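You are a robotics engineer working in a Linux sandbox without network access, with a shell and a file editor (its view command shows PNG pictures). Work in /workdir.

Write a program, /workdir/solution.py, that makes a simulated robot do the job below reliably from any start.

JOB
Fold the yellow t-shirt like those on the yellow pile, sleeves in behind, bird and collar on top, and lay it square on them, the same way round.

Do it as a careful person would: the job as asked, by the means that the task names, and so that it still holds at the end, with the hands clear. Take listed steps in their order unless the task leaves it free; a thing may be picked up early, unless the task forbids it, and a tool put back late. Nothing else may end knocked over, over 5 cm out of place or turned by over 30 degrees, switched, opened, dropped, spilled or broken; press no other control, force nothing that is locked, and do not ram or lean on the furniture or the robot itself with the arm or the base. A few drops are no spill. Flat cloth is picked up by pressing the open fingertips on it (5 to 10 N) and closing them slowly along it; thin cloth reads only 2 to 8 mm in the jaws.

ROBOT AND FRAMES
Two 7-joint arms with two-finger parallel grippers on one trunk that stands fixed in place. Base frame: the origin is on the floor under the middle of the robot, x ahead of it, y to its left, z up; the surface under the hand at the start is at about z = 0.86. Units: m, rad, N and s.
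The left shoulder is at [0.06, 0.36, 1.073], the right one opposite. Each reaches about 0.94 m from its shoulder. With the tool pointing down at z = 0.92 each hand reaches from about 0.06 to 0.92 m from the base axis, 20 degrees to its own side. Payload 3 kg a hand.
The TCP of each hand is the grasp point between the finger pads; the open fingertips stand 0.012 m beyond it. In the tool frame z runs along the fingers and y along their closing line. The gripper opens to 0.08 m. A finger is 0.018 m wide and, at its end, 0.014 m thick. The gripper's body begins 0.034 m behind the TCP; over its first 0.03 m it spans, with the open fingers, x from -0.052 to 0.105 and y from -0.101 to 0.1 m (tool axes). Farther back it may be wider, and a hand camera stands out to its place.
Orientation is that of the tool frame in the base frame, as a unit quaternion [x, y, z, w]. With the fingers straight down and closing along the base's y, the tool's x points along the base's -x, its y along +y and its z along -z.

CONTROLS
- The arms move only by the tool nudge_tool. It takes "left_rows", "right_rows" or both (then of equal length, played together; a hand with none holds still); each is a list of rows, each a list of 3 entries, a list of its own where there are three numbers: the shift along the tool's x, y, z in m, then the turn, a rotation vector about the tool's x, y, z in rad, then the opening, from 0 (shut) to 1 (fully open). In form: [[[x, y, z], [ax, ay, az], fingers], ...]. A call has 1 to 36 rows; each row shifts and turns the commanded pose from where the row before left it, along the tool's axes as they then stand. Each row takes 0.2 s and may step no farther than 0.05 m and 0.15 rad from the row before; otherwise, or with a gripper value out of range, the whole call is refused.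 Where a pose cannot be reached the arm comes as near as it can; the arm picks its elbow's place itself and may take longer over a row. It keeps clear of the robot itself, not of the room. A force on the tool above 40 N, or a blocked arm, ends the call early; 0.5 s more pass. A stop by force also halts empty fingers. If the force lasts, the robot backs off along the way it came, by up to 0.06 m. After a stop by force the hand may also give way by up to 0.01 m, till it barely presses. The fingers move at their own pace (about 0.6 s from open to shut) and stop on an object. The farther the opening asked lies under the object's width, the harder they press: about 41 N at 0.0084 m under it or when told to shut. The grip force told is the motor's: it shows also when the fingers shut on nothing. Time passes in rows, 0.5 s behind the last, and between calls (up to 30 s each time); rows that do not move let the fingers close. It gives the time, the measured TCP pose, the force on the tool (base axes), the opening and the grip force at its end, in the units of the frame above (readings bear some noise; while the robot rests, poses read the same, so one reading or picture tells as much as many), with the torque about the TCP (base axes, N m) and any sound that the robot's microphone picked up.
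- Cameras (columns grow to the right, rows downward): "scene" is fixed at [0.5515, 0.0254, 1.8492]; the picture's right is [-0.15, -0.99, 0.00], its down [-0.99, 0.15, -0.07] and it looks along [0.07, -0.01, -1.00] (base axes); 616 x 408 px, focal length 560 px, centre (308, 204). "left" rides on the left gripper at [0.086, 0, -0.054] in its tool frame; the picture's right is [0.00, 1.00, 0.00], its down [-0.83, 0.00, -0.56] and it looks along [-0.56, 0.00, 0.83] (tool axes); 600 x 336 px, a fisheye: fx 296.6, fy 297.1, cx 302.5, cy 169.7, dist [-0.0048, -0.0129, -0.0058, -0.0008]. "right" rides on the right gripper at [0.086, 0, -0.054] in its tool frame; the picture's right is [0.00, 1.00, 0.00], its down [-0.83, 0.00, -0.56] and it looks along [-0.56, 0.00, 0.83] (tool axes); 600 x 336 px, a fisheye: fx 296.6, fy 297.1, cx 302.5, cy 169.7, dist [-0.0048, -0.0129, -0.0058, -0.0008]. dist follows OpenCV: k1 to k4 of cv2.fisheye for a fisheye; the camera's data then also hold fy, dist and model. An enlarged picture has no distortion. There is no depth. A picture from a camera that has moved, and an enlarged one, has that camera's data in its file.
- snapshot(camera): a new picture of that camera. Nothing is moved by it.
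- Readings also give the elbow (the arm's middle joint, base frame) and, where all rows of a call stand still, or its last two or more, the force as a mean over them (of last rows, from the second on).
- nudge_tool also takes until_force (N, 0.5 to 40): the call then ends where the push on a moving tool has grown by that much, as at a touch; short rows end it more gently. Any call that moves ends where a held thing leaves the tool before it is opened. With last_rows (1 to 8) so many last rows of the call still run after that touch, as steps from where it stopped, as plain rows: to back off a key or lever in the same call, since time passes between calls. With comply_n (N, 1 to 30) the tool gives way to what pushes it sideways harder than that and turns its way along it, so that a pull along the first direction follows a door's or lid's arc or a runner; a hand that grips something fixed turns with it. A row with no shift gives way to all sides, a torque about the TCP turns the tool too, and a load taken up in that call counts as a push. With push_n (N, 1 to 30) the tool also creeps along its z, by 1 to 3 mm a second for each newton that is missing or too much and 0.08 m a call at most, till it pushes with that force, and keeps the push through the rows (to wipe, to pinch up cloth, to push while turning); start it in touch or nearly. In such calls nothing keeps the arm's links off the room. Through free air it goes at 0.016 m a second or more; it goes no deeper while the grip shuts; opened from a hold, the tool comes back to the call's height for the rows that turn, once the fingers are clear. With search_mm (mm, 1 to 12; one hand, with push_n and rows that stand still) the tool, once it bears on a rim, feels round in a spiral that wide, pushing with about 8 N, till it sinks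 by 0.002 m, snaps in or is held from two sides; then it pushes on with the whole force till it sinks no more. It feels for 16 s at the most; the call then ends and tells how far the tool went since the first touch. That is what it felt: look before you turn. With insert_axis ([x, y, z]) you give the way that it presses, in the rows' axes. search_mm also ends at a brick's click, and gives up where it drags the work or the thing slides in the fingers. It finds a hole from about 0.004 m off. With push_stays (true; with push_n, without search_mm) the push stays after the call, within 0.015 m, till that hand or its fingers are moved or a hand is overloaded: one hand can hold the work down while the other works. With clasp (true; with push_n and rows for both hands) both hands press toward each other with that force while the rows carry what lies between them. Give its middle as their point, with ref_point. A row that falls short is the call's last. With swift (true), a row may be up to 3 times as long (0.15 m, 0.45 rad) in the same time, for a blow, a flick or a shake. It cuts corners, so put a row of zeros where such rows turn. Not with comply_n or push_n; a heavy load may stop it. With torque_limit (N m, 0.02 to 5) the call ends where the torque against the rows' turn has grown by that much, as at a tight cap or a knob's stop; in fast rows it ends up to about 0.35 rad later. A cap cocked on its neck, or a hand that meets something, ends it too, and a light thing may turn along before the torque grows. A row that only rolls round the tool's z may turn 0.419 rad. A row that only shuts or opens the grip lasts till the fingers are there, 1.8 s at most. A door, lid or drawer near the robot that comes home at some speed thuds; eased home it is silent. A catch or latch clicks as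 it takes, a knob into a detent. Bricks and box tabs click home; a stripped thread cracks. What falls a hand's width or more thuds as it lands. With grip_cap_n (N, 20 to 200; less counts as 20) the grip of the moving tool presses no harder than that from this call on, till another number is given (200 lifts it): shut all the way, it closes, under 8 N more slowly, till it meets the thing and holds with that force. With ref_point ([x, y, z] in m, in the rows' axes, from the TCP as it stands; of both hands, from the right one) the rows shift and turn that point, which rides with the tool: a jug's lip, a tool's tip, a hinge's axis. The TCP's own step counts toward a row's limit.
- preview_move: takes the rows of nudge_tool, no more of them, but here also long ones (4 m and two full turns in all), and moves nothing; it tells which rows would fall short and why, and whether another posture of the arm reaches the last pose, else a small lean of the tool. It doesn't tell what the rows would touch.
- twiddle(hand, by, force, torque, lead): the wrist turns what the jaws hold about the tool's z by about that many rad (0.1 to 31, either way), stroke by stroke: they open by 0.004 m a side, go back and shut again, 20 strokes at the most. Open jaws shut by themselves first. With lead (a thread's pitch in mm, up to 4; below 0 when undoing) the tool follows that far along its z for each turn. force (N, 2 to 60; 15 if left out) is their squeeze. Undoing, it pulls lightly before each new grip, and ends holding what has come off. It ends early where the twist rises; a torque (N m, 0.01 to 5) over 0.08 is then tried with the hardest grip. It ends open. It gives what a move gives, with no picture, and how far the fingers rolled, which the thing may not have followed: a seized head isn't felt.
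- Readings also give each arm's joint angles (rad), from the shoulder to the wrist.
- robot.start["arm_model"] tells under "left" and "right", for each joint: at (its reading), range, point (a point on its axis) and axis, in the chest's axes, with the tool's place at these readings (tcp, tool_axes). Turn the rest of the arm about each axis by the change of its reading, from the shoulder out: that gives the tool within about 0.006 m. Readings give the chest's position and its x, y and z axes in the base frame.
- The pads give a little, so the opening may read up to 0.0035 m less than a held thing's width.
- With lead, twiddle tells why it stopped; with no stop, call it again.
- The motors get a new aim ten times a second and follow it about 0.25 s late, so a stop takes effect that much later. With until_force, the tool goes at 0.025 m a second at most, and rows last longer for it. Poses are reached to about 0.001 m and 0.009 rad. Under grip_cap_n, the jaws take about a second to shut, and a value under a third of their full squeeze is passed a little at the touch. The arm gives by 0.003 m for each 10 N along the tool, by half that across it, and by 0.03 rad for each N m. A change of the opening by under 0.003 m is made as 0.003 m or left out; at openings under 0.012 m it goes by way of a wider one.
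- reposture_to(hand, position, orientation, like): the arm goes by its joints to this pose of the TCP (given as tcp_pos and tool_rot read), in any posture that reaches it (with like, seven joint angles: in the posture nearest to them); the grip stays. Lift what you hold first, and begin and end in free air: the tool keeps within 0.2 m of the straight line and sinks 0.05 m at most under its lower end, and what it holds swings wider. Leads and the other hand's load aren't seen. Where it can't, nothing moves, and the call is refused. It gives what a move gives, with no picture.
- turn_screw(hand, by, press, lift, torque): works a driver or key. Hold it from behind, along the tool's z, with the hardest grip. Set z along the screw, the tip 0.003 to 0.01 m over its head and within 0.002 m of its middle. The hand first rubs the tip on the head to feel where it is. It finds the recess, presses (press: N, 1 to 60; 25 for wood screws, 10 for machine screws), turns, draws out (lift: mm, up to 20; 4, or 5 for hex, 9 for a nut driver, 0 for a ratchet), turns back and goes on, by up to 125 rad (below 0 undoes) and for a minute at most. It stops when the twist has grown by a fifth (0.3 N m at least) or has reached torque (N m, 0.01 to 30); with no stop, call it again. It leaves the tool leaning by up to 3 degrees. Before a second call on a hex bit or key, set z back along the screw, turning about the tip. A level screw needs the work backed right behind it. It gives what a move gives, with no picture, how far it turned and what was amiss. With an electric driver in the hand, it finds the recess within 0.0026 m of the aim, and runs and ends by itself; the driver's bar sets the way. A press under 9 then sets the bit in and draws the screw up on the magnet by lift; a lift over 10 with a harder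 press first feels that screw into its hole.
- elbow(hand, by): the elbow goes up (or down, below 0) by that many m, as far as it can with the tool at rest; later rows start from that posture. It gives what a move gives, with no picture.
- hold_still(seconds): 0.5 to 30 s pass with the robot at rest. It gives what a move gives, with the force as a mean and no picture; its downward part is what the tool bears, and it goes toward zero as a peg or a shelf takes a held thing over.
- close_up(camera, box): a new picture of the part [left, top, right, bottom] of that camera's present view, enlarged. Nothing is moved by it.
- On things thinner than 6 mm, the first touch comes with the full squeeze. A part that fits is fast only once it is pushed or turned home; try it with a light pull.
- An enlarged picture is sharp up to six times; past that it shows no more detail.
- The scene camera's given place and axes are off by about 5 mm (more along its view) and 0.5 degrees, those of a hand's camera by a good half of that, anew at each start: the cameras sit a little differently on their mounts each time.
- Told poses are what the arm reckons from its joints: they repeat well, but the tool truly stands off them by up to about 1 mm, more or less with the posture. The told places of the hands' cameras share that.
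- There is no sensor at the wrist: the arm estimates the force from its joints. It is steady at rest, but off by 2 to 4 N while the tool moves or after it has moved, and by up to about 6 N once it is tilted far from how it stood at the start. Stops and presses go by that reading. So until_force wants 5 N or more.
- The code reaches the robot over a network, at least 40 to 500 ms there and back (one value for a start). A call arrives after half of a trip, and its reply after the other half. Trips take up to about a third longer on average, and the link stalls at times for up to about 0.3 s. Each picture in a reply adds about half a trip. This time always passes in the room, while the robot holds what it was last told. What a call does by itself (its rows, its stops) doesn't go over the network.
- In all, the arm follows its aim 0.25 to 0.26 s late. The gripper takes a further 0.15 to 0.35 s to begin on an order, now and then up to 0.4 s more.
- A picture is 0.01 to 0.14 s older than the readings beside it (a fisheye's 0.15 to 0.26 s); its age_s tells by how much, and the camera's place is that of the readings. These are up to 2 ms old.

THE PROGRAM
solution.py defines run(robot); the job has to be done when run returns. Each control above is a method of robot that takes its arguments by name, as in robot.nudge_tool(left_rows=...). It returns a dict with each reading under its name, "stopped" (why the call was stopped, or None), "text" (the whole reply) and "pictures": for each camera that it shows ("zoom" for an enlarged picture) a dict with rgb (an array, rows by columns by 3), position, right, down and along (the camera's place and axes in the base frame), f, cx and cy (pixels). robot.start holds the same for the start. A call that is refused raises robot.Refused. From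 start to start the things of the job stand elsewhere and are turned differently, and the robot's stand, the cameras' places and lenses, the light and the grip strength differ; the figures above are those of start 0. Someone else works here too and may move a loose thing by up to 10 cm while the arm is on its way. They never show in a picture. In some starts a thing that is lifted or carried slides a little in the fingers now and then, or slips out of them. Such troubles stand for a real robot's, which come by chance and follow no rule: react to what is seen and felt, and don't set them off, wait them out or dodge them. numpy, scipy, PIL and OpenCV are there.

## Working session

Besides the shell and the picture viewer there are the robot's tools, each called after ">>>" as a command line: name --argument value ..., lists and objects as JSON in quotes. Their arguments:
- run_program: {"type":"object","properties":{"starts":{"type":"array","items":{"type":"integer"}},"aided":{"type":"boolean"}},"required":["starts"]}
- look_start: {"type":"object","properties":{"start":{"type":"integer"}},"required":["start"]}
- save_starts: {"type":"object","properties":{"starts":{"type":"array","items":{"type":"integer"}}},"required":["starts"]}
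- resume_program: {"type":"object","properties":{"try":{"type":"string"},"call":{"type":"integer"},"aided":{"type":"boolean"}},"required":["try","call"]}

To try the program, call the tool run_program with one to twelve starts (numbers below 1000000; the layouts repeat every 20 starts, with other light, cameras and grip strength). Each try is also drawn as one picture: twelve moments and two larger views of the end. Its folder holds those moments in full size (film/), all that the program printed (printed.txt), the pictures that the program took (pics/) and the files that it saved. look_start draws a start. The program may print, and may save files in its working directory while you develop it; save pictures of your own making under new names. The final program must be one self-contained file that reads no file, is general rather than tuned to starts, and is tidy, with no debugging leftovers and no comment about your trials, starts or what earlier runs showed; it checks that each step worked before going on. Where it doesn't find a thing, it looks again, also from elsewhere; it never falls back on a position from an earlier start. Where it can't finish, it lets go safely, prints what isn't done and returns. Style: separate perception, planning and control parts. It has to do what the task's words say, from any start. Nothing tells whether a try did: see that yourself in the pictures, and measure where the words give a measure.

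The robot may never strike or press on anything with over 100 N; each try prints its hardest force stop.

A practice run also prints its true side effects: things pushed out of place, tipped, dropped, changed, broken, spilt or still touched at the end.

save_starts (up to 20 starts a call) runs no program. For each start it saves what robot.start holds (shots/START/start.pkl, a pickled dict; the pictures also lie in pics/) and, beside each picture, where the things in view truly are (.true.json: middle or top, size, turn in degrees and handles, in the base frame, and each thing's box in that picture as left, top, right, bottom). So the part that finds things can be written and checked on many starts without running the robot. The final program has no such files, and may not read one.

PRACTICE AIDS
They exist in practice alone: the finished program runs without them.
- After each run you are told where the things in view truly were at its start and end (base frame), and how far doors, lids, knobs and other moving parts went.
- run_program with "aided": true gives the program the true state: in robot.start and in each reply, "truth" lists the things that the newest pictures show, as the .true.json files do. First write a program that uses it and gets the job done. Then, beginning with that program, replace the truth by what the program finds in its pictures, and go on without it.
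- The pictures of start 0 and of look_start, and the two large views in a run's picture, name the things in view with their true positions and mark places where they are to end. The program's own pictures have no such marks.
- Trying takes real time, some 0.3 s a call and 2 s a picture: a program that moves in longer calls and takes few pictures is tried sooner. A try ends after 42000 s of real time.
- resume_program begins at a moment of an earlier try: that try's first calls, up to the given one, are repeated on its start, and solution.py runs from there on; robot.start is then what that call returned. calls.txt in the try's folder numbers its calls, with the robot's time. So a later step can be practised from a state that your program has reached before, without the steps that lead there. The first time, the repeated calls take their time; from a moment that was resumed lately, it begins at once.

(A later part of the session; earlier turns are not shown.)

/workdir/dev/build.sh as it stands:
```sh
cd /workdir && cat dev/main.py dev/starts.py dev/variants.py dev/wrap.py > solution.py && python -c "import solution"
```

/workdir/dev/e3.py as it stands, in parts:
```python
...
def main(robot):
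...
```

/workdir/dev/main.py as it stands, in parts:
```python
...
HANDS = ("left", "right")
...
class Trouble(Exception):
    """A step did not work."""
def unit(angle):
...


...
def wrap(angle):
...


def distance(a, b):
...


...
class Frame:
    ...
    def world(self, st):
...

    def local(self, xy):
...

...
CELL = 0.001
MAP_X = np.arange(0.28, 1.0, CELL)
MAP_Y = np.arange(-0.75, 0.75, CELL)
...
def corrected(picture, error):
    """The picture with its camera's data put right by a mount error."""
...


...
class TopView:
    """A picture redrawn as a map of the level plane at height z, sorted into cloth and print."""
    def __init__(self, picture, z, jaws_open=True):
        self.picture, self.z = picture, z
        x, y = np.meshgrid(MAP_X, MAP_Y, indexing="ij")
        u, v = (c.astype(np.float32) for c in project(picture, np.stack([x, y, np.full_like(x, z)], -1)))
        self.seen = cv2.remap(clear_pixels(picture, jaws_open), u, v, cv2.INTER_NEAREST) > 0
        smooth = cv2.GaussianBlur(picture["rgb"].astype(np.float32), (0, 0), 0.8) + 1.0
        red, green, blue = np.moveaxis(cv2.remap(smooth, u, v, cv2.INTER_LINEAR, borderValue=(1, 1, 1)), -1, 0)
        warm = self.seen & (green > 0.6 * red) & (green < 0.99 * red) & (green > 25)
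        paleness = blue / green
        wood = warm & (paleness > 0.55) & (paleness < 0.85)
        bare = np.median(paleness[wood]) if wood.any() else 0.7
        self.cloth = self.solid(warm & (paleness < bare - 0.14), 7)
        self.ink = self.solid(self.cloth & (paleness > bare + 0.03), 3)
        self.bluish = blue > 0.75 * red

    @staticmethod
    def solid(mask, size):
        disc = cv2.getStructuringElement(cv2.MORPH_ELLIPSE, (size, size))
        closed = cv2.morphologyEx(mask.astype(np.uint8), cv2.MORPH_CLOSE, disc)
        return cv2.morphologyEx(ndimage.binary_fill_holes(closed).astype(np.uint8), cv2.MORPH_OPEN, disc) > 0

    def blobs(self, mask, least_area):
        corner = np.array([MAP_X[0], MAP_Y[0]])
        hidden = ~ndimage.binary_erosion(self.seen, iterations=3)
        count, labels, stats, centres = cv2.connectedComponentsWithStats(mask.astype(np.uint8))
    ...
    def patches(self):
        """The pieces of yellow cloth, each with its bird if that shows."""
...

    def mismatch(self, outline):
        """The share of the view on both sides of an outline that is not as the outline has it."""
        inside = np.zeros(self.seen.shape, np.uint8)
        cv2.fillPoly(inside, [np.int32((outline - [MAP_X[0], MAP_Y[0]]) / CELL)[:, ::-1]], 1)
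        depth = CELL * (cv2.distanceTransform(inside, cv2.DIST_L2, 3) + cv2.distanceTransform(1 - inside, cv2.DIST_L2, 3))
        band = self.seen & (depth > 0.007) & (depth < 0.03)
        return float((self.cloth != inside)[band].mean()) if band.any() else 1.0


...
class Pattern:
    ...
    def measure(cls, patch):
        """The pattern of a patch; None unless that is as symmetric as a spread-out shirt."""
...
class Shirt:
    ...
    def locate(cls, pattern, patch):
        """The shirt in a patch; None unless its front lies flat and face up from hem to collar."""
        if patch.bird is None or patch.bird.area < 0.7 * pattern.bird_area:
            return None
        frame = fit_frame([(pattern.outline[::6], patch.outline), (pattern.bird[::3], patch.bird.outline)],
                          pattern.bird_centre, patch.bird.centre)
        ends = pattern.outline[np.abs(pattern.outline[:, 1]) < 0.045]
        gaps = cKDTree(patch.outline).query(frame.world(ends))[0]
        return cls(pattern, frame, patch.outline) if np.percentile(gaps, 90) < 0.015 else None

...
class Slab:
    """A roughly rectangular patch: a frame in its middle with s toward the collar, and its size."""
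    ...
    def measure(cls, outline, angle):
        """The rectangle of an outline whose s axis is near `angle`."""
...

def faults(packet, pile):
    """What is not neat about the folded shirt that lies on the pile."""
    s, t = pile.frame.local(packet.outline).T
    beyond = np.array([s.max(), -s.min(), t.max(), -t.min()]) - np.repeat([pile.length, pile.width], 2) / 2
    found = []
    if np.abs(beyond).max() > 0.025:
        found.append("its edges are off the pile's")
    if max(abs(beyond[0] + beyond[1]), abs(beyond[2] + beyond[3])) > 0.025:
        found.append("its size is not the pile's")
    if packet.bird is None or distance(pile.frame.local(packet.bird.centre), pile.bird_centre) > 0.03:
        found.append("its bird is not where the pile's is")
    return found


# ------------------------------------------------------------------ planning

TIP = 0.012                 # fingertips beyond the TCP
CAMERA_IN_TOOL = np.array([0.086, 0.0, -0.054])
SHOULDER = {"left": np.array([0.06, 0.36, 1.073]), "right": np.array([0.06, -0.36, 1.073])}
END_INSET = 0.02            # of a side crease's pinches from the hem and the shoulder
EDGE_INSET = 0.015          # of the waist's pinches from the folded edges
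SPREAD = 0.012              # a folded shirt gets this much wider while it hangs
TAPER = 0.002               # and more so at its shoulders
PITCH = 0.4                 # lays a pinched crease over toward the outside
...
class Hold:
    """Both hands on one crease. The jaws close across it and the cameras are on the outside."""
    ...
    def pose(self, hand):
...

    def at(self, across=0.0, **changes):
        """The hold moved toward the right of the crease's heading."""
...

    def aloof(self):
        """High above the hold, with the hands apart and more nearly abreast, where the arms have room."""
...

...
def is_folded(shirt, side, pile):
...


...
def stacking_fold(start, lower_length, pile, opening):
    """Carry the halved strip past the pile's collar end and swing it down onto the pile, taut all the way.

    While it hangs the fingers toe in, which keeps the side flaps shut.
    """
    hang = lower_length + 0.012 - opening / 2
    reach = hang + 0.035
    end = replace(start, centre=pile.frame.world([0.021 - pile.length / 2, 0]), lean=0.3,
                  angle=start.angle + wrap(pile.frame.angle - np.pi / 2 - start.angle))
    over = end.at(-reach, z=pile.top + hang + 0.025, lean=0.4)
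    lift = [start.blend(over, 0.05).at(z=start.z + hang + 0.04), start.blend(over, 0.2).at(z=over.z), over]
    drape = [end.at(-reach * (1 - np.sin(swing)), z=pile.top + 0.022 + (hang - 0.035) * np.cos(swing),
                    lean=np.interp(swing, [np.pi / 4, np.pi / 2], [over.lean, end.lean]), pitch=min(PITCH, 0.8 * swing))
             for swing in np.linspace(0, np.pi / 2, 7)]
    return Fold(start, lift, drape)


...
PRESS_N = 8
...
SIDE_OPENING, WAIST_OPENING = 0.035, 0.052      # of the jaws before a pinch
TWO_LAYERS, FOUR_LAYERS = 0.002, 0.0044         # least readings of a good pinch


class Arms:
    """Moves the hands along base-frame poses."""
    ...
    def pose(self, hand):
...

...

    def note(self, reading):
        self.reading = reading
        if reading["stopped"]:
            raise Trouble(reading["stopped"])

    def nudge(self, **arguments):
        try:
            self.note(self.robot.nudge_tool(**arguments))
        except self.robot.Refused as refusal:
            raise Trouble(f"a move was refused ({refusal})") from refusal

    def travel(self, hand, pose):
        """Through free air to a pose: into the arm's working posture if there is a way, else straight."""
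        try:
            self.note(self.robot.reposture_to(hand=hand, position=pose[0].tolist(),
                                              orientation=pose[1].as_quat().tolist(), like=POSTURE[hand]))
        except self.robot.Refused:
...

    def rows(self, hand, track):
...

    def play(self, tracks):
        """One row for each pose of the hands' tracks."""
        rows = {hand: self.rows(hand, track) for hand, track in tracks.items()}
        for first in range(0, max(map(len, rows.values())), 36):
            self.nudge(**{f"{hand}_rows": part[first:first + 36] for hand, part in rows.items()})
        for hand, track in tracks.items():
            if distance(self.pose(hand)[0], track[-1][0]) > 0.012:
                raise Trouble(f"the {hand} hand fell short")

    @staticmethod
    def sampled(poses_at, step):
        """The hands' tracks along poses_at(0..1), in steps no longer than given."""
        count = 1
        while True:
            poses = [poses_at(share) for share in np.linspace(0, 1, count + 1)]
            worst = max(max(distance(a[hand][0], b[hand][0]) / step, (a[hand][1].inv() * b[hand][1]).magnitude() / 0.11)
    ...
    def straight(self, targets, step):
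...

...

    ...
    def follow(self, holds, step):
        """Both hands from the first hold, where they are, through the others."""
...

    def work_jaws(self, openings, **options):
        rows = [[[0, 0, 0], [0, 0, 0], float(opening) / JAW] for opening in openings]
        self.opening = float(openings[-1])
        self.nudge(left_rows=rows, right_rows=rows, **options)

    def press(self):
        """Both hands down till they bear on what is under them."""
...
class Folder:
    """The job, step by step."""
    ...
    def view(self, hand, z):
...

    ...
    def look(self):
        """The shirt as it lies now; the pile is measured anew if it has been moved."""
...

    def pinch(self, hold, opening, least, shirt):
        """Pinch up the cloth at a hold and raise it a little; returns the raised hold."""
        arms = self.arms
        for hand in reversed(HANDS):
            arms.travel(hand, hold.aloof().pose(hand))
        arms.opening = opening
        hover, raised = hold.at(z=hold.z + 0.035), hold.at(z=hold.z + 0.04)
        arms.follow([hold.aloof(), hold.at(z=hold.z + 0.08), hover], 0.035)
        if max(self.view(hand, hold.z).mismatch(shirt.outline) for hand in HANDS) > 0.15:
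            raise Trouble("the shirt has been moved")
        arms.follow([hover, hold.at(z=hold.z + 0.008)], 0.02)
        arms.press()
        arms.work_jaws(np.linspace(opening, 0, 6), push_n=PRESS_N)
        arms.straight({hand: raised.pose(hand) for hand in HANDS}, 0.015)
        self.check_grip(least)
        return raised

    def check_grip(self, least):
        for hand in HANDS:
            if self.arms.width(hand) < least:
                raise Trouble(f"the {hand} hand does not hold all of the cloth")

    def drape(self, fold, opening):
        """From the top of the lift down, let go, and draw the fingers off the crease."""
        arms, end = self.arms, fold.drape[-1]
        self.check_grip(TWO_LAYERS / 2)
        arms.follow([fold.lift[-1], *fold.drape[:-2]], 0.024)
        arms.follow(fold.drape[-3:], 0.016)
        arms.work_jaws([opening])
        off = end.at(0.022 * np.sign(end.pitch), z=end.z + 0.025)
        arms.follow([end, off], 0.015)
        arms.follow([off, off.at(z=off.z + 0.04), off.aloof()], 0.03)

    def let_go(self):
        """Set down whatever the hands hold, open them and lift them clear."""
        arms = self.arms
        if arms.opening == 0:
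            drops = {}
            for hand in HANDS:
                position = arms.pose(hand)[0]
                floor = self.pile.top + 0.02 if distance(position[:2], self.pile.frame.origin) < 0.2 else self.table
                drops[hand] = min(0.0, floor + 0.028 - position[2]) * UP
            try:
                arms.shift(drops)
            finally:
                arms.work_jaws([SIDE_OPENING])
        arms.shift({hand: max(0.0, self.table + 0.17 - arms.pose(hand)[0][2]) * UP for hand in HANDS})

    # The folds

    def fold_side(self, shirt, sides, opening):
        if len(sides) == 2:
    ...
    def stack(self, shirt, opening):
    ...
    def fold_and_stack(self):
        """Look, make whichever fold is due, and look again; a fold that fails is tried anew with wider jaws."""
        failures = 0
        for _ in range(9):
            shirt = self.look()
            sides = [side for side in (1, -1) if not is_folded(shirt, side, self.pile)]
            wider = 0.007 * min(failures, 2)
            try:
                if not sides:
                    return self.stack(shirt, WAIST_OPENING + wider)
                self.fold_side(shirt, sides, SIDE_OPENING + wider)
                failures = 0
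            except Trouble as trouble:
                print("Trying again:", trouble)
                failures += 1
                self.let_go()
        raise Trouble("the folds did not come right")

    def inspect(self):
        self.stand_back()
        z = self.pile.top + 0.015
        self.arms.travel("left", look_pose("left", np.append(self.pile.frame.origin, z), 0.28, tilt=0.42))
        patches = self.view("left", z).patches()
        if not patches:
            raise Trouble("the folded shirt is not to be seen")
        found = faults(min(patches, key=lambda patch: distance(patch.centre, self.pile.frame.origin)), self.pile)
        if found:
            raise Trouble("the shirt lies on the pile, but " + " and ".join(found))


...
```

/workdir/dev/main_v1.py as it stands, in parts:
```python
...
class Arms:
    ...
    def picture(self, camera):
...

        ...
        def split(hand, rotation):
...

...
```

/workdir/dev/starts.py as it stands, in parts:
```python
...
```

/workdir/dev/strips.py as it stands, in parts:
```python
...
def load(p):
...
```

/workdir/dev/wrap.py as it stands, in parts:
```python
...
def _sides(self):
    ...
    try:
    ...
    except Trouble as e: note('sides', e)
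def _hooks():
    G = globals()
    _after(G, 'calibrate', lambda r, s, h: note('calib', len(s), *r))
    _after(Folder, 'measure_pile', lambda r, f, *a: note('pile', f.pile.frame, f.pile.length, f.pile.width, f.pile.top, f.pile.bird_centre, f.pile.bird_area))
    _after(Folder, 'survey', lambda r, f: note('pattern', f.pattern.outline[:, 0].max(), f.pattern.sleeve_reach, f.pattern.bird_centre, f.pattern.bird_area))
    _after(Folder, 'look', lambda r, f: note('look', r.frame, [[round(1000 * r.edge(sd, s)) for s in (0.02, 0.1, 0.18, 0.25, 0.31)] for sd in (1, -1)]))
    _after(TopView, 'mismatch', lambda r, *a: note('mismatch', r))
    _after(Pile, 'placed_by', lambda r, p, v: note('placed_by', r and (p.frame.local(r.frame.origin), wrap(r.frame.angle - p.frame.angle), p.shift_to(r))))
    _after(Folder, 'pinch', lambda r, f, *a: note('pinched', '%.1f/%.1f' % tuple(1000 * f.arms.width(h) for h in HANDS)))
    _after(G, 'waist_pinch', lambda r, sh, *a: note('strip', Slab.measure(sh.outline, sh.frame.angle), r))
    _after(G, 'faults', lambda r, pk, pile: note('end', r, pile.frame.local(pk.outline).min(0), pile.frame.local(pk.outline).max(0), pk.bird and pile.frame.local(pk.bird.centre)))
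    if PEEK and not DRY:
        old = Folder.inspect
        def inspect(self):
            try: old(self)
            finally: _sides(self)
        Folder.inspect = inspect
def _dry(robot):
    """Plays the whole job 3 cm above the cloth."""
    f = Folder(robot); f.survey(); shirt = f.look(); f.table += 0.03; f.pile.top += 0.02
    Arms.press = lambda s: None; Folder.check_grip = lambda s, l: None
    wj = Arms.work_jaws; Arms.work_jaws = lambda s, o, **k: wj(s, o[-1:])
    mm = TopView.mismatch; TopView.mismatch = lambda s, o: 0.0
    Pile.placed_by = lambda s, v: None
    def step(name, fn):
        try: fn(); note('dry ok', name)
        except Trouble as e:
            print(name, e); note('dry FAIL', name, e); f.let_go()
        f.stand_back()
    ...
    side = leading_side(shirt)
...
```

```bash
cd /workdir && cat > dev/summ.py <<'E'
import sys,re,glob,ast,numpy as np
run=sys.argv[1]
for d in sorted(glob.glob(f'runs/{run}_start*'),key=lambda d:int(d.split('start')[1])):
    L=open(d+'/log.txt').read().split('\n')
    out=[d.split('_')[1]]; last=None
    for l in L:
        if 'TRUTH' in l: last=ast.literal_eval(l.strip()[6:])
        if l.startswith('## pile'): out.append('top '+l.split(') ')[1].split()[2])
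        if l.startswith('## mismatch'): out.append('m%.2f'%float(l.split()[2]))
        if l.startswith('## pinched'): out.append('P'+l.split()[2])
        if l.startswith('## placed_by'): out.append('pb'+(l.split()[-1][:-1] if 'None' not in l else '-'))
        if l.startswith('## look'): out.append('\n   '+l[l.find('[['):].replace(',',''))
        if l.startswith('## REF'): out.append('REFUSED')
        if 'NOTE' in l and 'left the tool' in l: out.append('SLIP')
        if l.startswith('## strip'): out.append('strip '+' '.join(re.findall(r'(?:length|width)=([\d.]+)',l)))
        if l.startswith('## end'):
            c=np.array(last['corners'])[:,:2]
            out.append('\n   '+l[3:]+' sides '+str(np.round(np.linalg.norm(c-np.roll(c,1,0),axis=1),3))+' top%.3f'%last['top_z'])
    print(*out)
E
python dev/summ.py 011; python dev/ends.py 011
```

```text
start20 top 0.9066 pb0.0010 
   [[133 134 133 212 134] [134 133 133 211 135]] m0.00 m0.01 P3.2/3.2 pb0.0009 
   [[74 71 69 69 71] [132 133 134 212 134]] m0.07 m0.05 P2.7/2.9 pb0.0009 
   [[62 60 61 63 67] [79 80 77 75 74]] strip 0.3432 0.1380 m0.09 m0.12 P6.9/6.7 pb0.0053 pb0.0012 
   end [] [-0.0933 -0.0815] [0.099  0.0893] [-0.0325  0.0045] sides [0.132 0.158 0.162 0.148] top0.942
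start21 top 0.9054 pb0.0015 
   [[132 133 134 213 143] [134 134 134 212 142]] m0.04 m0.00 P3.3/3.3 pb0.0013 
   [[134 134 135 211 136] [75 72 72 70 68]] m0.05 m0.03 P3.3/3.3 pb0.0028 
   [[81 79 77 75 77] [69 68 69 68 68]] strip 0.3439 0.1451 m0.12 m0.07 P6.7/5.2 pb0.0038 pb- 
   end [] [-0.0912 -0.0815] [0.0931 0.0953] [-0.0237  0.0057] sides [0.152 0.139 0.151 0.176] top0.943
start29 top 0.9048 pb0.0018 
   [[133 133 133 212 137] [134 133 134 212 138]] m0.00 m0.01 P3.4/3.4 pb0.0015 
   [[76 73 71 70 72] [131 133 134 212 139]] m0.07 m0.04 P3.1/3.1 pb0.0007 
   [[71 69 68 67 69] [80 78 75 74 74]] strip 0.3440 0.1433 m0.11 m0.11 SLIP pb0.0015
start31 top 0.9040 REFUSED pb0.0003 
   [[133 133 133 212 139] [132 132 133 213 137]] m0.06 m0.01 P2.7/3.1 pb0.0002 
   [[134 133 134 212 131] [73 72 73 73 73]] m0.06 m0.07 P3.5/3.1 pb0.0004 
   [[79 78 75 73 76] [70 69 70 67 67]] strip 0.3424 0.1434 m0.11 m0.07 P6.2/5.5 pb0.0058 pb0.0046 
   end [] [-0.091  -0.0793] [0.0951 0.0929] [-0.0261  0.0066] sides [0.148 0.144 0.149 0.161] top0.948
start32 top 0.9036 pb0.0015 
   [[134 134 134 213 140] [133 134 134 214 140]] m0.02 m0.02 P3.0/3.1 pb0.0020 
   [[134 134 134 213 134] [74 73 75 74 71]] m0.06 m0.10 P3.2/3.2 pb0.0020 
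   [[82 81 79 77 78] [76 76 77 75 74]] strip 0.3437 0.1547 m0.10 m0.09 P6.8/4.7 pb0.0037 pb- 
   end ["its size is not the pile's"] [-0.0961 -0.0929] [0.0911 0.0967] [-0.0291  0.0087] sides [0.147 0.156 0.146 0.185] top0.939
start33 top 0.9062 pb0.0002 
   [[132 133 133 211 141] [132 133 133 212 139]] m0.03 m0.00 P3.0/3.3 pb0.0019 
   [[134 134 133 211 133] [74 73 74 74 71]] m0.08 m0.05 P3.3/3.7 pb0.0017 
   [[73 75 75 77 78] [77 74 74 73 73]] strip 0.3423 0.1484 m0.11 m0.06 P7.0/5.2 pb0.0058 pb0.0037 
   end [] [-0.0928 -0.0874] [0.0897 0.0898] [-0.0213  0.0025] sides [0.149 0.148 0.158 0.172] top0.944
start34 top 0.9063 pb0.0008 
   [[132 133 133 211 140] [133 133 133 212 141]] m0.01 m0.00 P3.2/3.2 pb0.0003 
   [[132 133 134 211 136] [72 72 75 75 72]] m0.08 m0.02 P3.2/3.2 pb0.0003 
   [[75 74 72 71 75] [75 75 76 72 72]] strip 0.3436 0.1455 m0.12 m0.07 P6.4/5.6 pb0.0029 pb0.0013 
   end [] [-0.0931 -0.0796] [0.0902 0.0871] [-0.0314  0.0073] sides [0.14  0.149 0.167 0.145] top0.942
start35 top 0.9056 pb0.0004 
   [[134 134 134 212 133] [133 133 133 214 136]] m0.00 m0.01 P5.0/3.5 pb0.0022 
   [[74 71 70 70 71] [131 132 134 213 136]] m0.11 m0.03 P3.2/3.2 pb0.0018 
   [[72 67 65 64 66] [76 78 76 74 75]] strip 0.3434 0.1412 m0.11 m0.07 P7.2/7.0 pb0.0059 pb- 
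   end [] [-0.0945 -0.0859] [0.0878 0.0867] [-0.0325  0.0058] sides [0.138 0.14  0.15  0.174] top0.945
start36 top 0.9044 pb0.0013 
   [[133 133 133 211 133] [134 133 133 211 135]] m0.00 m0.01 P3.4/3.2 pb0.0014 
   [[75 73 72 70 72] [131 133 134 212 134]] m0.09 m0.05 P3.2/3.1 pb0.0020 
   [[72 70 69 68 68] [81 80 76 76 75]] strip 0.3438 0.1464 m0.09 m0.09 P6.5/6.8 pb0.0046 pb0.0010 
   end [] [-0.0953 -0.0836] [0.0864 0.0941] [-0.0358  0.0008] sides [0.143 0.14  0.155 0.172] top0.942
start37 top 0.9045 pb0.0003 
   [[132 133 133 212 139] [132 133 133 212 137]] m0.01 m0.00 P3.1/3.1 pb0.0007 
   [[133 134 133 213 135] [79 78 77 75 72]] m0.04 m0.03 P3.3/3.3 pb0.0002 
   [[80 78 77 76 78] [77 73 72 71 69]] strip 0.3425 0.1486 m0.08 m0.09 P7.0/7.0 pb0.0049 pb- 
   end [] [-0.0907 -0.0865] [0.0882 0.0869] [-0.0298  0.0004] sides [0.145 0.149 0.149 0.162] top0.944
start38 top 0.9058 pb0.0005 
   [[133 134 134 213 143] [133 133 133 212 143]] m0.01 m0.00 P3.2/3.8 pb0.0006 
   [[134 134 135 212 136] [75 74 76 76 72]] m0.05 m0.05 P3.5/4.6 pb0.0007 
   [[73 75 74 74 77] [80 78 79 76 75]] strip 0.3441 0.1512 m0.09 m0.05 P7.0/6.4 pb0.0030 pb- 
   end [] [-0.092  -0.0818] [0.0941 0.0973] [-0.0234  0.0107] sides [0.147 0.151 0.161 0.17 ] top0.946
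start39 top 0.9064 pb0.0001 
   [[134 134 134 212 139] [134 134 134 213 139]] m0.01 m0.01 P3.4/3.6 pb0.0003 
   [[78 75 73 72 72] [133 132 135 214 143]] m0.08 m0.03 P3.2/3.4 pb0.0014 
   [[73 70 67 64 62] [74 73 73 76 77]] strip 0.3446 0.1409 m0.08 m0.07 SLIP pb0.0005
```

View /tmp/m.png

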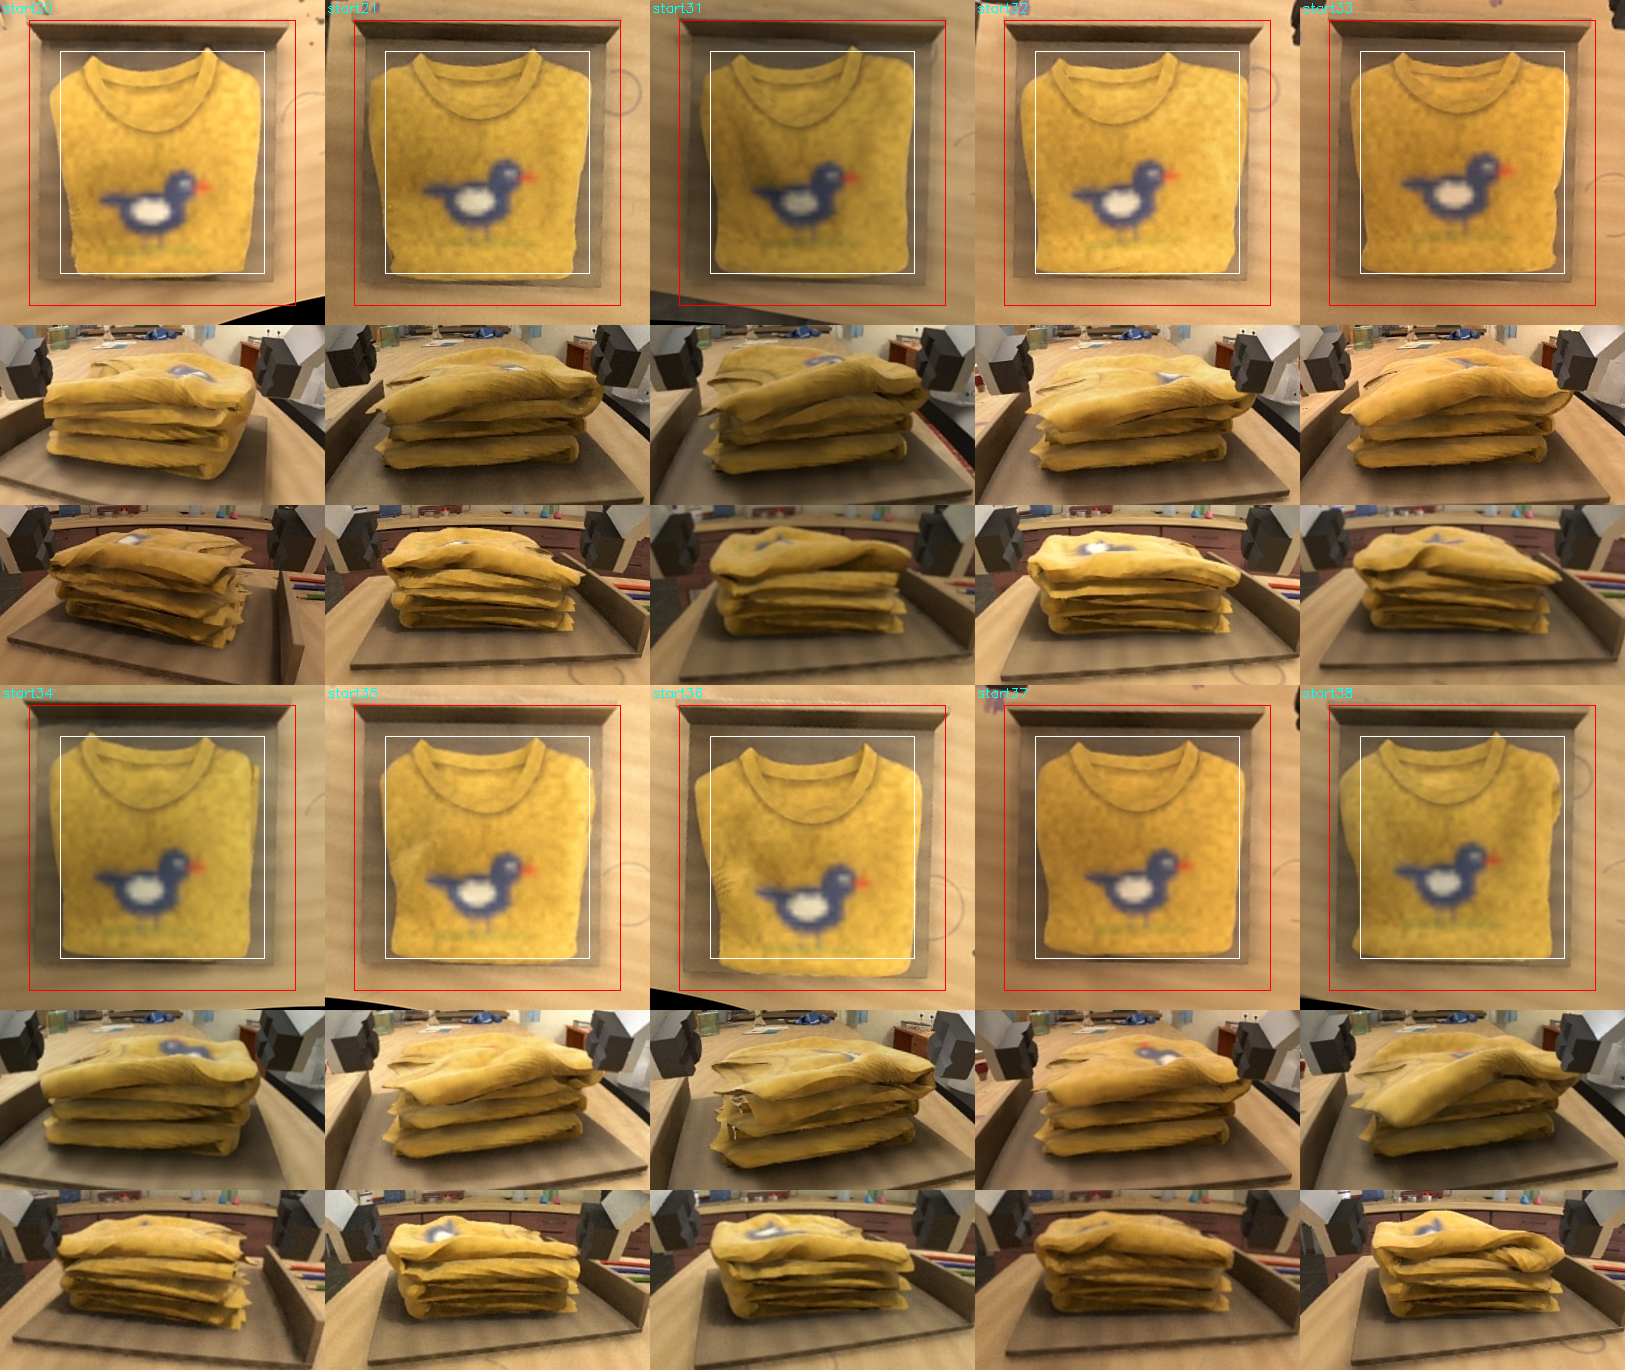

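```bash
cd /workdir && python - <<'E'
import cv2,numpy as np,glob
ims=[]
for n in (31,34,38):
    for h in ('left','right'):
        im=cv2.imread(f'runs/011_start{n}/p1_side_{h}.jpg')[::-1,::-1][20:200,140:465]
        ims.append(cv2.resize(im,None,fx=2,fy=2,interpolation=cv2.INTER_CUBIC))
for n in (29,39):
    im=cv2.imread(sorted(glob.glob(f'runs/011_start{n}/pics/*_right.png'))[-1])[0:200,130:490]
    ims.append(cv2.resize(im,(650,360),interpolation=cv2.INTER_CUBIC))
cv2.imwrite('/tmp/m.png',np.vstack([np.hstack(ims[i:i+2]) for i in range(0,8,2)]))
E
tail -n 30 runs/011_start31/calls.txt | cut -c1-150
```

```text
85 147.2 s snapshot
86 148.6 s nudge_tool
87 150.7 s nudge_tool
88 152.9 s nudge_tool
89 156.5 s nudge_tool
90 157.6 s nudge_tool
91 163.6 s nudge_tool
92 163.7 s snapshot
93 163.9 s snapshot
94 167.1 s nudge_tool
95 168.6 s nudge_tool
96 170.4 s nudge_tool
97 171.6 s nudge_tool
98 173.5 s nudge_tool
99 176.4 s reposture_to
100 179.5 s reposture_to
101 181.1 s nudge_tool
102 184.3 s reposture_to
103 184.4 s snapshot
104 188.1 s reposture_to
105 189.4 s nudge_tool
106 189.5 s snapshot
107 191.7 s nudge_tool
108 194.1 s reposture_to
109 195.3 s nudge_tool
110 195.3 s snapshot
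111 196.8 s nudge_tool
112 200.5 s reposture_to
113 202.7 s reposture_to
114 203.5 s nudge_tool
```

View /tmp/m.png

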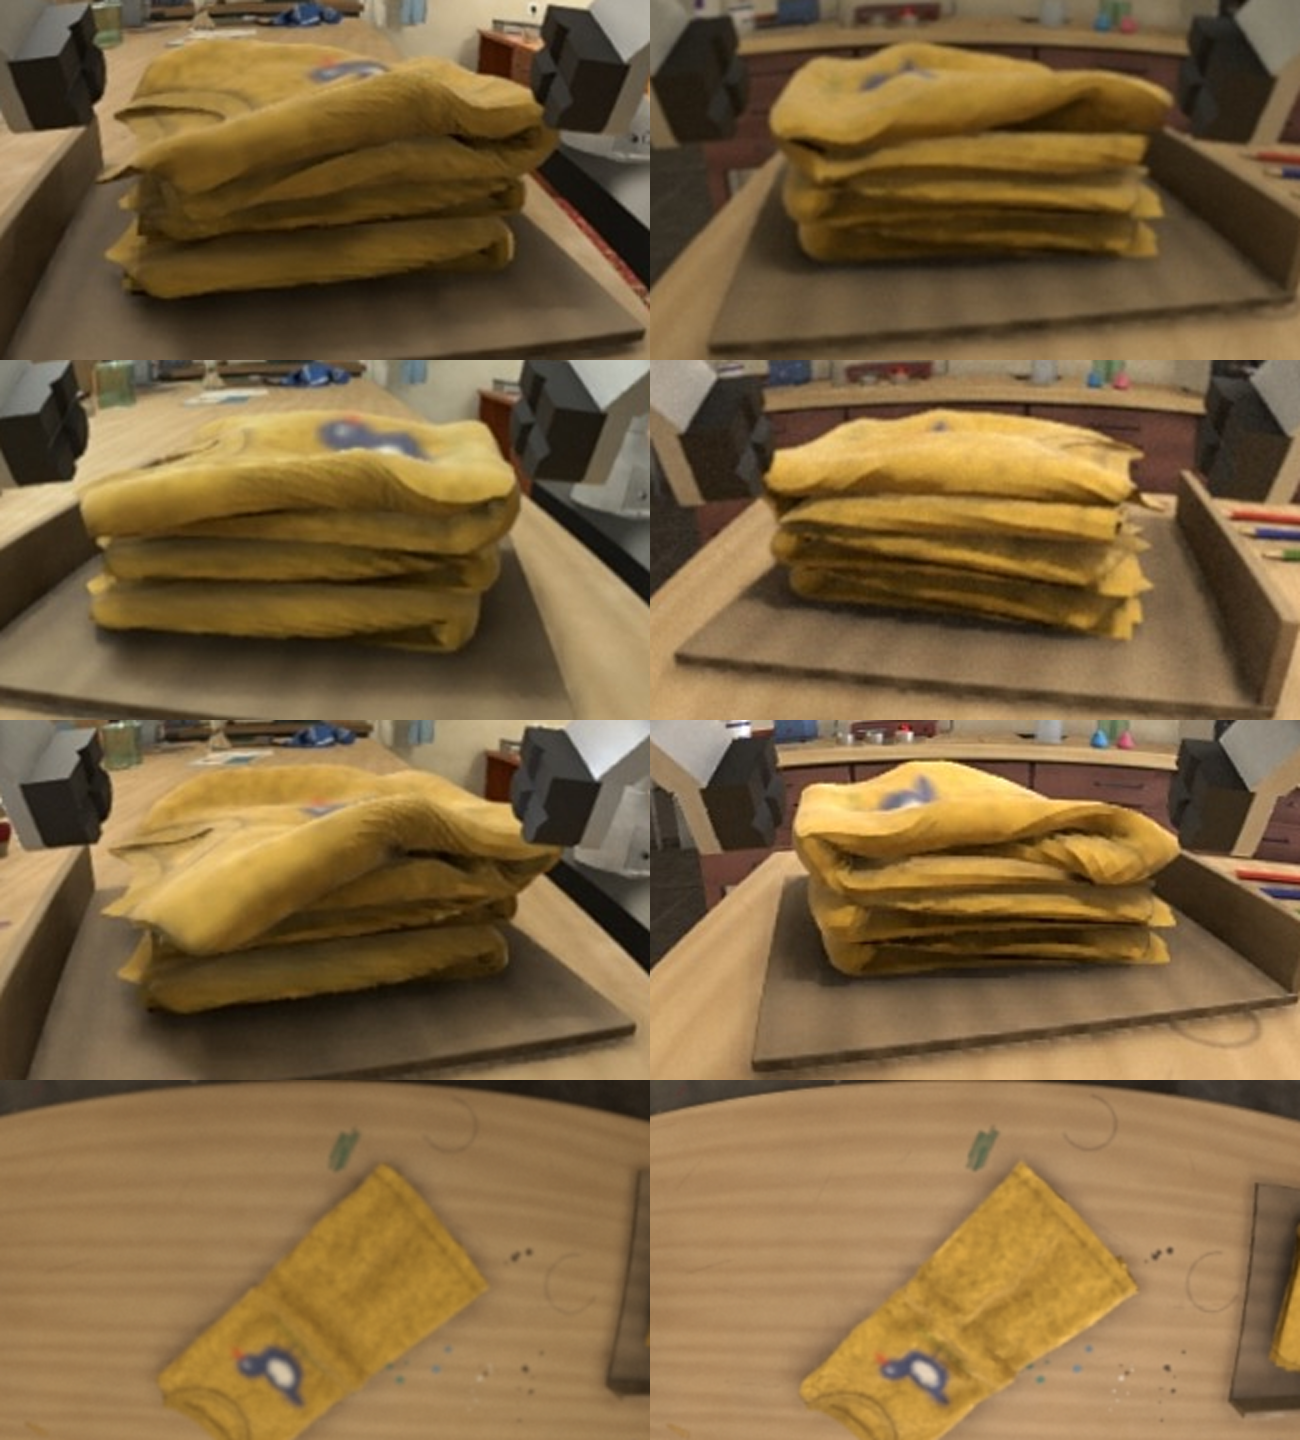

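```bash
cd /workdir && cat > dev/t5.py <<'E'
import sys,glob,re; sys.path.insert(0,'dev')
from main import *
from strips import load
def mm(v,outline,a,b):
    inside = np.zeros(v.seen.shape, np.uint8)
    cv2.fillPoly(inside, [np.int32((outline - [MAP_X[0], MAP_Y[0]]) / CELL)[:, ::-1]], 1)
    depth = CELL * (cv2.distanceTransform(inside, cv2.DIST_L2, 3) + cv2.distanceTransform(1 - inside, cv2.DIST_L2, 3))
    band = v.seen & (depth > a) & (depth < b)
    return float((v.cloth != inside)[band].mean())
for d in sorted(glob.glob('runs/011_start*'))[::2]:
    L=open(d+'/log.txt').read().split('\n')
    cal=[np.array(l.split('[')[1].split(']')[0].split(),float) for l in L if l.startswith('## calib')]
    mounts=dict(zip(HANDS,cal)); last=None; pics=[]
    files=sorted(glob.glob(d+'/pics/*.png'))[3:]; k=-1
    for l in L:
        m=re.match(r"(\d+) snapshot \{'camera': '(\w+)'",l)
        if m: k+=1; f=files[k]; h=m[2]; assert h in f
        if l.startswith('## look'):
            outline=max(TopView(corrected(load(f[:-4]),mounts[h]),0.865).patches(),key=lambda p:p.area).outline
        if l.startswith('## mismatch'):
            v=TopView(corrected(load(f[:-4]),mounts[h]),0.867,False); pics.append(v)
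            if len(pics)==2:
                print(d[9:],[round(max(mm(v,outline,a,b) for v in pics),2) for a,b in ((0.007,0.03),(0.012,0.035))],
                  [round(min(max(mm(v,outline+r*unit(an),0.012,0.035) for v in pics) for an in np.arange(0,6.2,0.8)),2) for r in (0.02,0.03,0.05)]); pics=[]
E
python dev/t5.py
```

```text
start20 [0.04, 0.02] [0.03, 0.12, 0.21]
start20 [0.03, 0.01] [0.04, 0.13, 0.25]
start20 [0.12, 0.11] [0.05, 0.07, 0.15]
start29 [0.02, 0.01] [0.02, 0.08, 0.21]
start29 [0.03, 0.01] [0.02, 0.11, 0.25]
start29 [0.11, 0.09] [0.04, 0.05, 0.15]
start32 [0.07, 0.04] [0.03, 0.05, 0.18]
start32 [0.05, 0.03] [0.05, 0.15, 0.23]
start32 [0.09, 0.08] [0.08, 0.11, 0.17]
start34 [0.04, 0.01] [0.02, 0.06, 0.2]
start34 [0.05, 0.02] [0.05, 0.14, 0.26]
start34 [0.12, 0.1] [0.06, 0.09, 0.2]
start36 [0.06, 0.02] [0.04, 0.09, 0.23]
start36 [0.04, 0.01] [0.04, 0.13, 0.25]
start36 [0.1, 0.08] [0.05, 0.08, 0.16]
start38 [0.05, 0.02] [0.01, 0.04, 0.2]
start38 [0.03, 0.0] [0.04, 0.16, 0.24]
start38 [0.08, 0.07] [0.06, 0.11, 0.21]
```

```bash
cd /workdir && python - <<'E'
s=open('dev/main.py').read()
def rep(a,b):
    global s
    assert s.count(a)==1,(s.count(a),a)
    s=s.replace(a,b)
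rep('''        self.bluish = blue > 0.75 * red
''','''        self.bluish = blue > 0.75 * red
        self.wood = wood & ~self.cloth
''')
open('dev/main.py','w').write(s)
s=open('dev/t5.py').read()
s=s.replace("band = v.seen &","band = (v.cloth|v.wood) &").replace("if len(pics)==2:","if len(pics)==2:\n                if 'start34' in d: cv2.imwrite('/tmp/m.png',np.hstack([np.hstack([cv2.resize(v.picture['rgb'][...,::-1],(600,400)),(np.dstack([v.seen*60,v.cloth*255,v.wood*255])[150:550,450:850]).astype(np.uint8)]) for v in pics]))")
open('dev/t5.py','w').write(s)
E
python dev/t5.py
```

```text
start20 [0.03, 0.01] [0.03, 0.12, 0.21]
start20 [0.03, 0.01] [0.04, 0.13, 0.24]
start20 [0.1, 0.08] [0.03, 0.06, 0.15]
start29 [0.01, 0.0] [0.01, 0.08, 0.21]
start29 [0.03, 0.01] [0.02, 0.1, 0.24]
start29 [0.1, 0.07] [0.02, 0.04, 0.15]
start32 [0.07, 0.04] [0.02, 0.05, 0.17]
start32 [0.05, 0.03] [0.05, 0.15, 0.23]
start32 [0.09, 0.08] [0.08, 0.11, 0.17]
start34 [0.04, 0.01] [0.02, 0.06, 0.2]
start34 [0.05, 0.02] [0.05, 0.14, 0.27]
start34 [0.12, 0.1] [0.06, 0.09, 0.2]
start36 [0.05, 0.02] [0.04, 0.09, 0.22]
start36 [0.04, 0.01] [0.04, 0.13, 0.24]
start36 [0.07, 0.07] [0.04, 0.07, 0.17]
start38 [0.05, 0.02] [0.01, 0.04, 0.2]
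start38 [0.03, 0.0] [0.04, 0.15, 0.24]
start38 [0.04, 0.03] [0.06, 0.11, 0.21]
```

View /tmp/m.png

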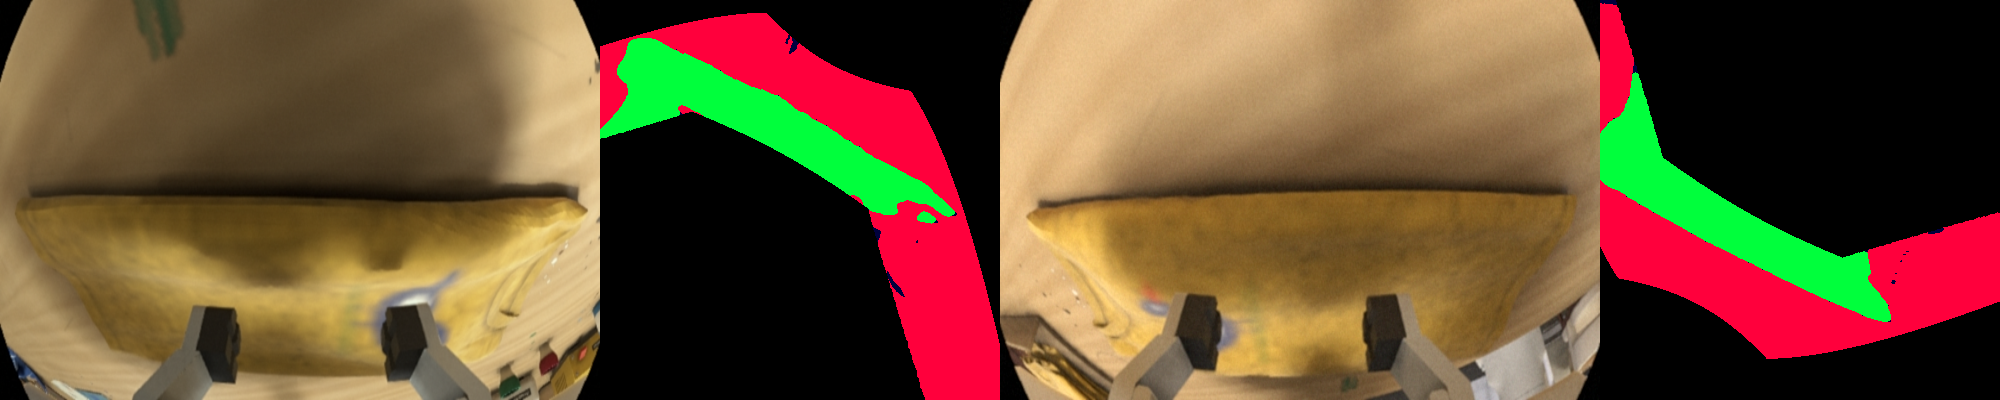

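```bash
cd /workdir && python - <<'E'
s=open('dev/main.py').read()
def rep(a,b):
    global s
    assert s.count(a)==1,(s.count(a),a)
    s=s.replace(a,b)
rep('''        self.wood = wood & ~self.cloth
''','''        camera = picture["position"]
        self.steep = self.seen & (np.hypot(x - camera[0], y - camera[1]) < 1.3 * (camera[2] - z))
''')
rep("band = self.seen & (depth > 0.007)","band = self.steep & (depth > 0.007)")
rep('''        """The share of the view on both sides''','''        """The share of the near view on both sides''')
# faults
a=s.index('def faults('); b=s.index('# ------------------------------------------------------------------ planning')
s=s[:a]+'''def faults(packet, pile):
    """What is not neat about the folded shirt that lies on the pile."""
    def overhangs(slab):
        s, t = slab.frame.local(packet.outline).T
        return np.array([s.max(), -s.min(), t.max(), -t.min()]) - np.repeat([slab.length, slab.width], 2) / 2

    own = Slab.measure(packet.outline, pile.frame.angle)
    bird = packet.bird
    checks = {
        "its edges are off the pile's": np.abs(overhangs(pile)).max() > 0.025,
        "its size is not the pile's": max(abs(own.length - pile.length), abs(own.width - pile.width)) > 0.025,
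        "something sticks out": overhangs(own).max() > 0.015,
        "its bird is creased or out of place": bird is None or bird.area < 0.85 * pile.bird_area
        or distance(pile.frame.local(bird.centre), pile.bird_centre) > 0.025,
    }
    return [fault for fault, found in checks.items() if found]


'''+s[b:]
rep("np.percentile(gaps, 90) < 0.015 else None","np.percentile(gaps, 90) < 0.03 else None")
rep("TAPER = 0.002  ","TAPER = 0.005  ")
rep("SPREAD = 0.012  ","SPREAD = 0.014  ")
rep("[0.021 - pile.length / 2, 0]","[0.023 - pile.length / 2, 0]")
rep('''    def note(self, reading):
        self.reading = reading
        if reading["stopped"]:
            raise Trouble(reading["stopped"])

    def nudge(self, **arguments):
        try:
            self.note(self.robot.nudge_tool(**arguments))
        except self.robot.Refused as refusal:
            raise Trouble(f"a move was refused ({refusal})") from refusal
''','''    def note(self, reading):
        """Whether a call ran to its end.

        Cloth that settles in the jaws can read as a drop, so that stop counts only if the jaws are empty.
        """
        self.reading, stop = reading, reading["stopped"]
        if stop and not ("left the tool" in stop and min(map(self.width, HANDS)) > EMPTY):
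            raise Trouble(stop)
        return not stop

    def nudge(self, **arguments):
        try:
            return self.note(self.robot.nudge_tool(**arguments))
        except self.robot.Refused as refusal:
            raise Trouble(f"a move was refused ({refusal})") from refusal
''')
a=s.index('    def play(self, tracks):'); b=s.index('    @staticmethod\n    def sampled')
s=s[:a]+'''    def play(self, tracks):
        """One row for each pose of the hands' tracks."""
        lead = next(iter(tracks))
        done = 0
        while done < len(tracks[lead]):
            part = {hand: track[done:done + 36] for hand, track in tracks.items()}
            if self.nudge(**{f"{hand}_rows": self.rows(hand, track) for hand, track in part.items()}):
                done += 36
            else:
                done += max(1, np.argmin([distance(self.pose(lead)[0], position) for position, _ in part[lead]]))
        for hand, track in tracks.items():
            if distance(self.pose(hand)[0], track[-1][0]) > 0.012:
                raise Trouble(f"the {hand} hand fell short")

'''+s[b:]
rep('''        self.nudge(left_rows=rows, right_rows=rows, **options)
''','''        if not self.nudge(left_rows=rows, right_rows=rows, **options):
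            self.nudge(left_rows=rows[-1:], right_rows=rows[-1:], **options)
''')
rep('''TWO_LAYERS, FOUR_LAYERS = 0.002, 0.0044         # least readings of a good pinch
''','''TWO_LAYERS, FOUR_LAYERS = 0.002, 0.0044         # least readings of a good pinch
EMPTY = 0.001
''')
a=s.index('    def pinch(self, hold'); b=s.index('    def drape(self, fold')
s=s[:a]+'''    def pinch(self, hold, opening, least, shirt):
        """Pinch up the cloth at a hold and raise it a little; a thin pinch is made anew with wider jaws."""
        arms = self.arms
        for hand in reversed(HANDS):
            arms.travel(hand, hold.aloof().pose(hand))
        arms.opening = opening
        hover = hold.at(z=hold.z + 0.05)
        arms.follow([hold.aloof(), hold.at(z=hold.z + 0.08), hover], 0.035)
        if max(self.view(hand, hold.z).mismatch(shirt.outline) for hand in HANDS) > 0.12:
            raise Trouble("the shirt has been moved")
        for wider in (0.0, 0.008, 0.016):
            arms.follow([hover, hold.at(z=hold.z + 0.008)], 0.02)
            if wider:
                arms.work_jaws([opening + wider])
            arms.press()
            arms.work_jaws(np.linspace(opening + wider, 0, 6), push_n=PRESS_N)
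            arms.straight({hand: hover.pose(hand) for hand in HANDS}, 0.015)
            if min(map(arms.width, HANDS)) >= least:
                return hover
        raise Trouble("the fingers do not get all of the cloth")

'''+s[b:]
rep('''        self.check_grip(TWO_LAYERS / 2)
''','''        if min(map(arms.width, HANDS)) < EMPTY:
            raise Trouble("the cloth has slipped out")
''')
rep('''        """Look, make whichever fold is due, and look again; a fold that fails is tried anew with wider jaws."""
        failures = 0
        for _ in range(9):
            shirt = self.look()
            sides = [side for side in (1, -1) if not is_folded(shirt, side, self.pile)]
            wider = 0.007 * min(failures, 2)
            try:
                if not sides:
                    return self.stack(shirt, WAIST_OPENING + wider)
                self.fold_side(shirt, sides, SIDE_OPENING + wider)
                failures = 0
            except Trouble as trouble:
                print("Trying again:", trouble)
                failures += 1
                self.let_go()
''','''        """Look, make whichever fold is due, and look again, till the shirt is on the pile."""
        for _ in range(8):
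            shirt = self.look()
            sides = [side for side in (1, -1) if not is_folded(shirt, side, self.pile)]
            try:
                if not sides:
                    return self.stack(shirt, WAIST_OPENING)
                self.fold_side(shirt, sides, SIDE_OPENING)
            except Trouble as trouble:
                print("Trying again:", trouble)
                self.let_go()
''')
rep("z = self.pile.top + 0.015","z = self.pile.top + 0.02")
open('dev/main.py','w').write(s)

s=open('dev/wrap.py').read()
rep('''            finally: _sides(self)
''','''            finally:
                _sides(self)
                if PAT:
                    _pat(self)
                    try: old(self)
                    finally: _sides(self)
''')
rep('''def _hooks():''','''PAT = None
def _pat(f):
    a, pile = f.arms, f.pile
    opening, span, ss, force = PAT
    base = Hold(pile.frame.origin, pile.frame.angle - np.pi / 2, span, pile.top + 0.055, lean=0.25)
    holds = [replace(base, centre=pile.frame.world([s, 0])) for s in ss]
    last = holds[0].aloof()
    for hand in HANDS: a.travel(hand, last.pose(hand))
    a.opening = opening
    for h in holds:
        a.follow([last, h, h.at(z=pile.top + 0.028)], 0.03)
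        a.work_jaws([opening] * 12, push_n=force)
        a.straight({hand: h.pose(hand) for hand in HANDS}, 0.02); last = h
    a.follow([last, last.aloof()], 0.03)
def _hooks():''')
rep("; Folder.check_grip = lambda s, l: None","; Arms.width = lambda s, h: 0.005")
rep("note('end', r, pile","note('end', r, Slab.measure(pk.outline, pile.frame.angle), pile")
open('dev/wrap.py','w').write(s)
E
cat > dev/variants.py <<'E'
_A=(0.05,0.115,[-0.04],8); _B=(0.05,0.115,[0.03,-0.045],12); _C=(0.02,0.115,[0.04,0.0,-0.035,-0.065],10)
_VARIANTS = {0: dict(PAT=_A), 1: dict(PAT=_A), 9: dict(PAT=_B), 19: dict(PAT=_C), 11: dict(PAT=_B), 12: dict(PAT=_C), 18: dict(PAT=_C), 
 2: dict(PAT=_A,TAPER=0.007), 3: dict(PAT=_B,TAPER=0.007), 6: dict(PAT=_C,TAPER=0.007), 8: dict(PAT=_B,TAPER=0.007), 10: dict(PAT=_C,TAPER=0.007)}
E
sh dev/build.sh
```

```text
(no output)
```

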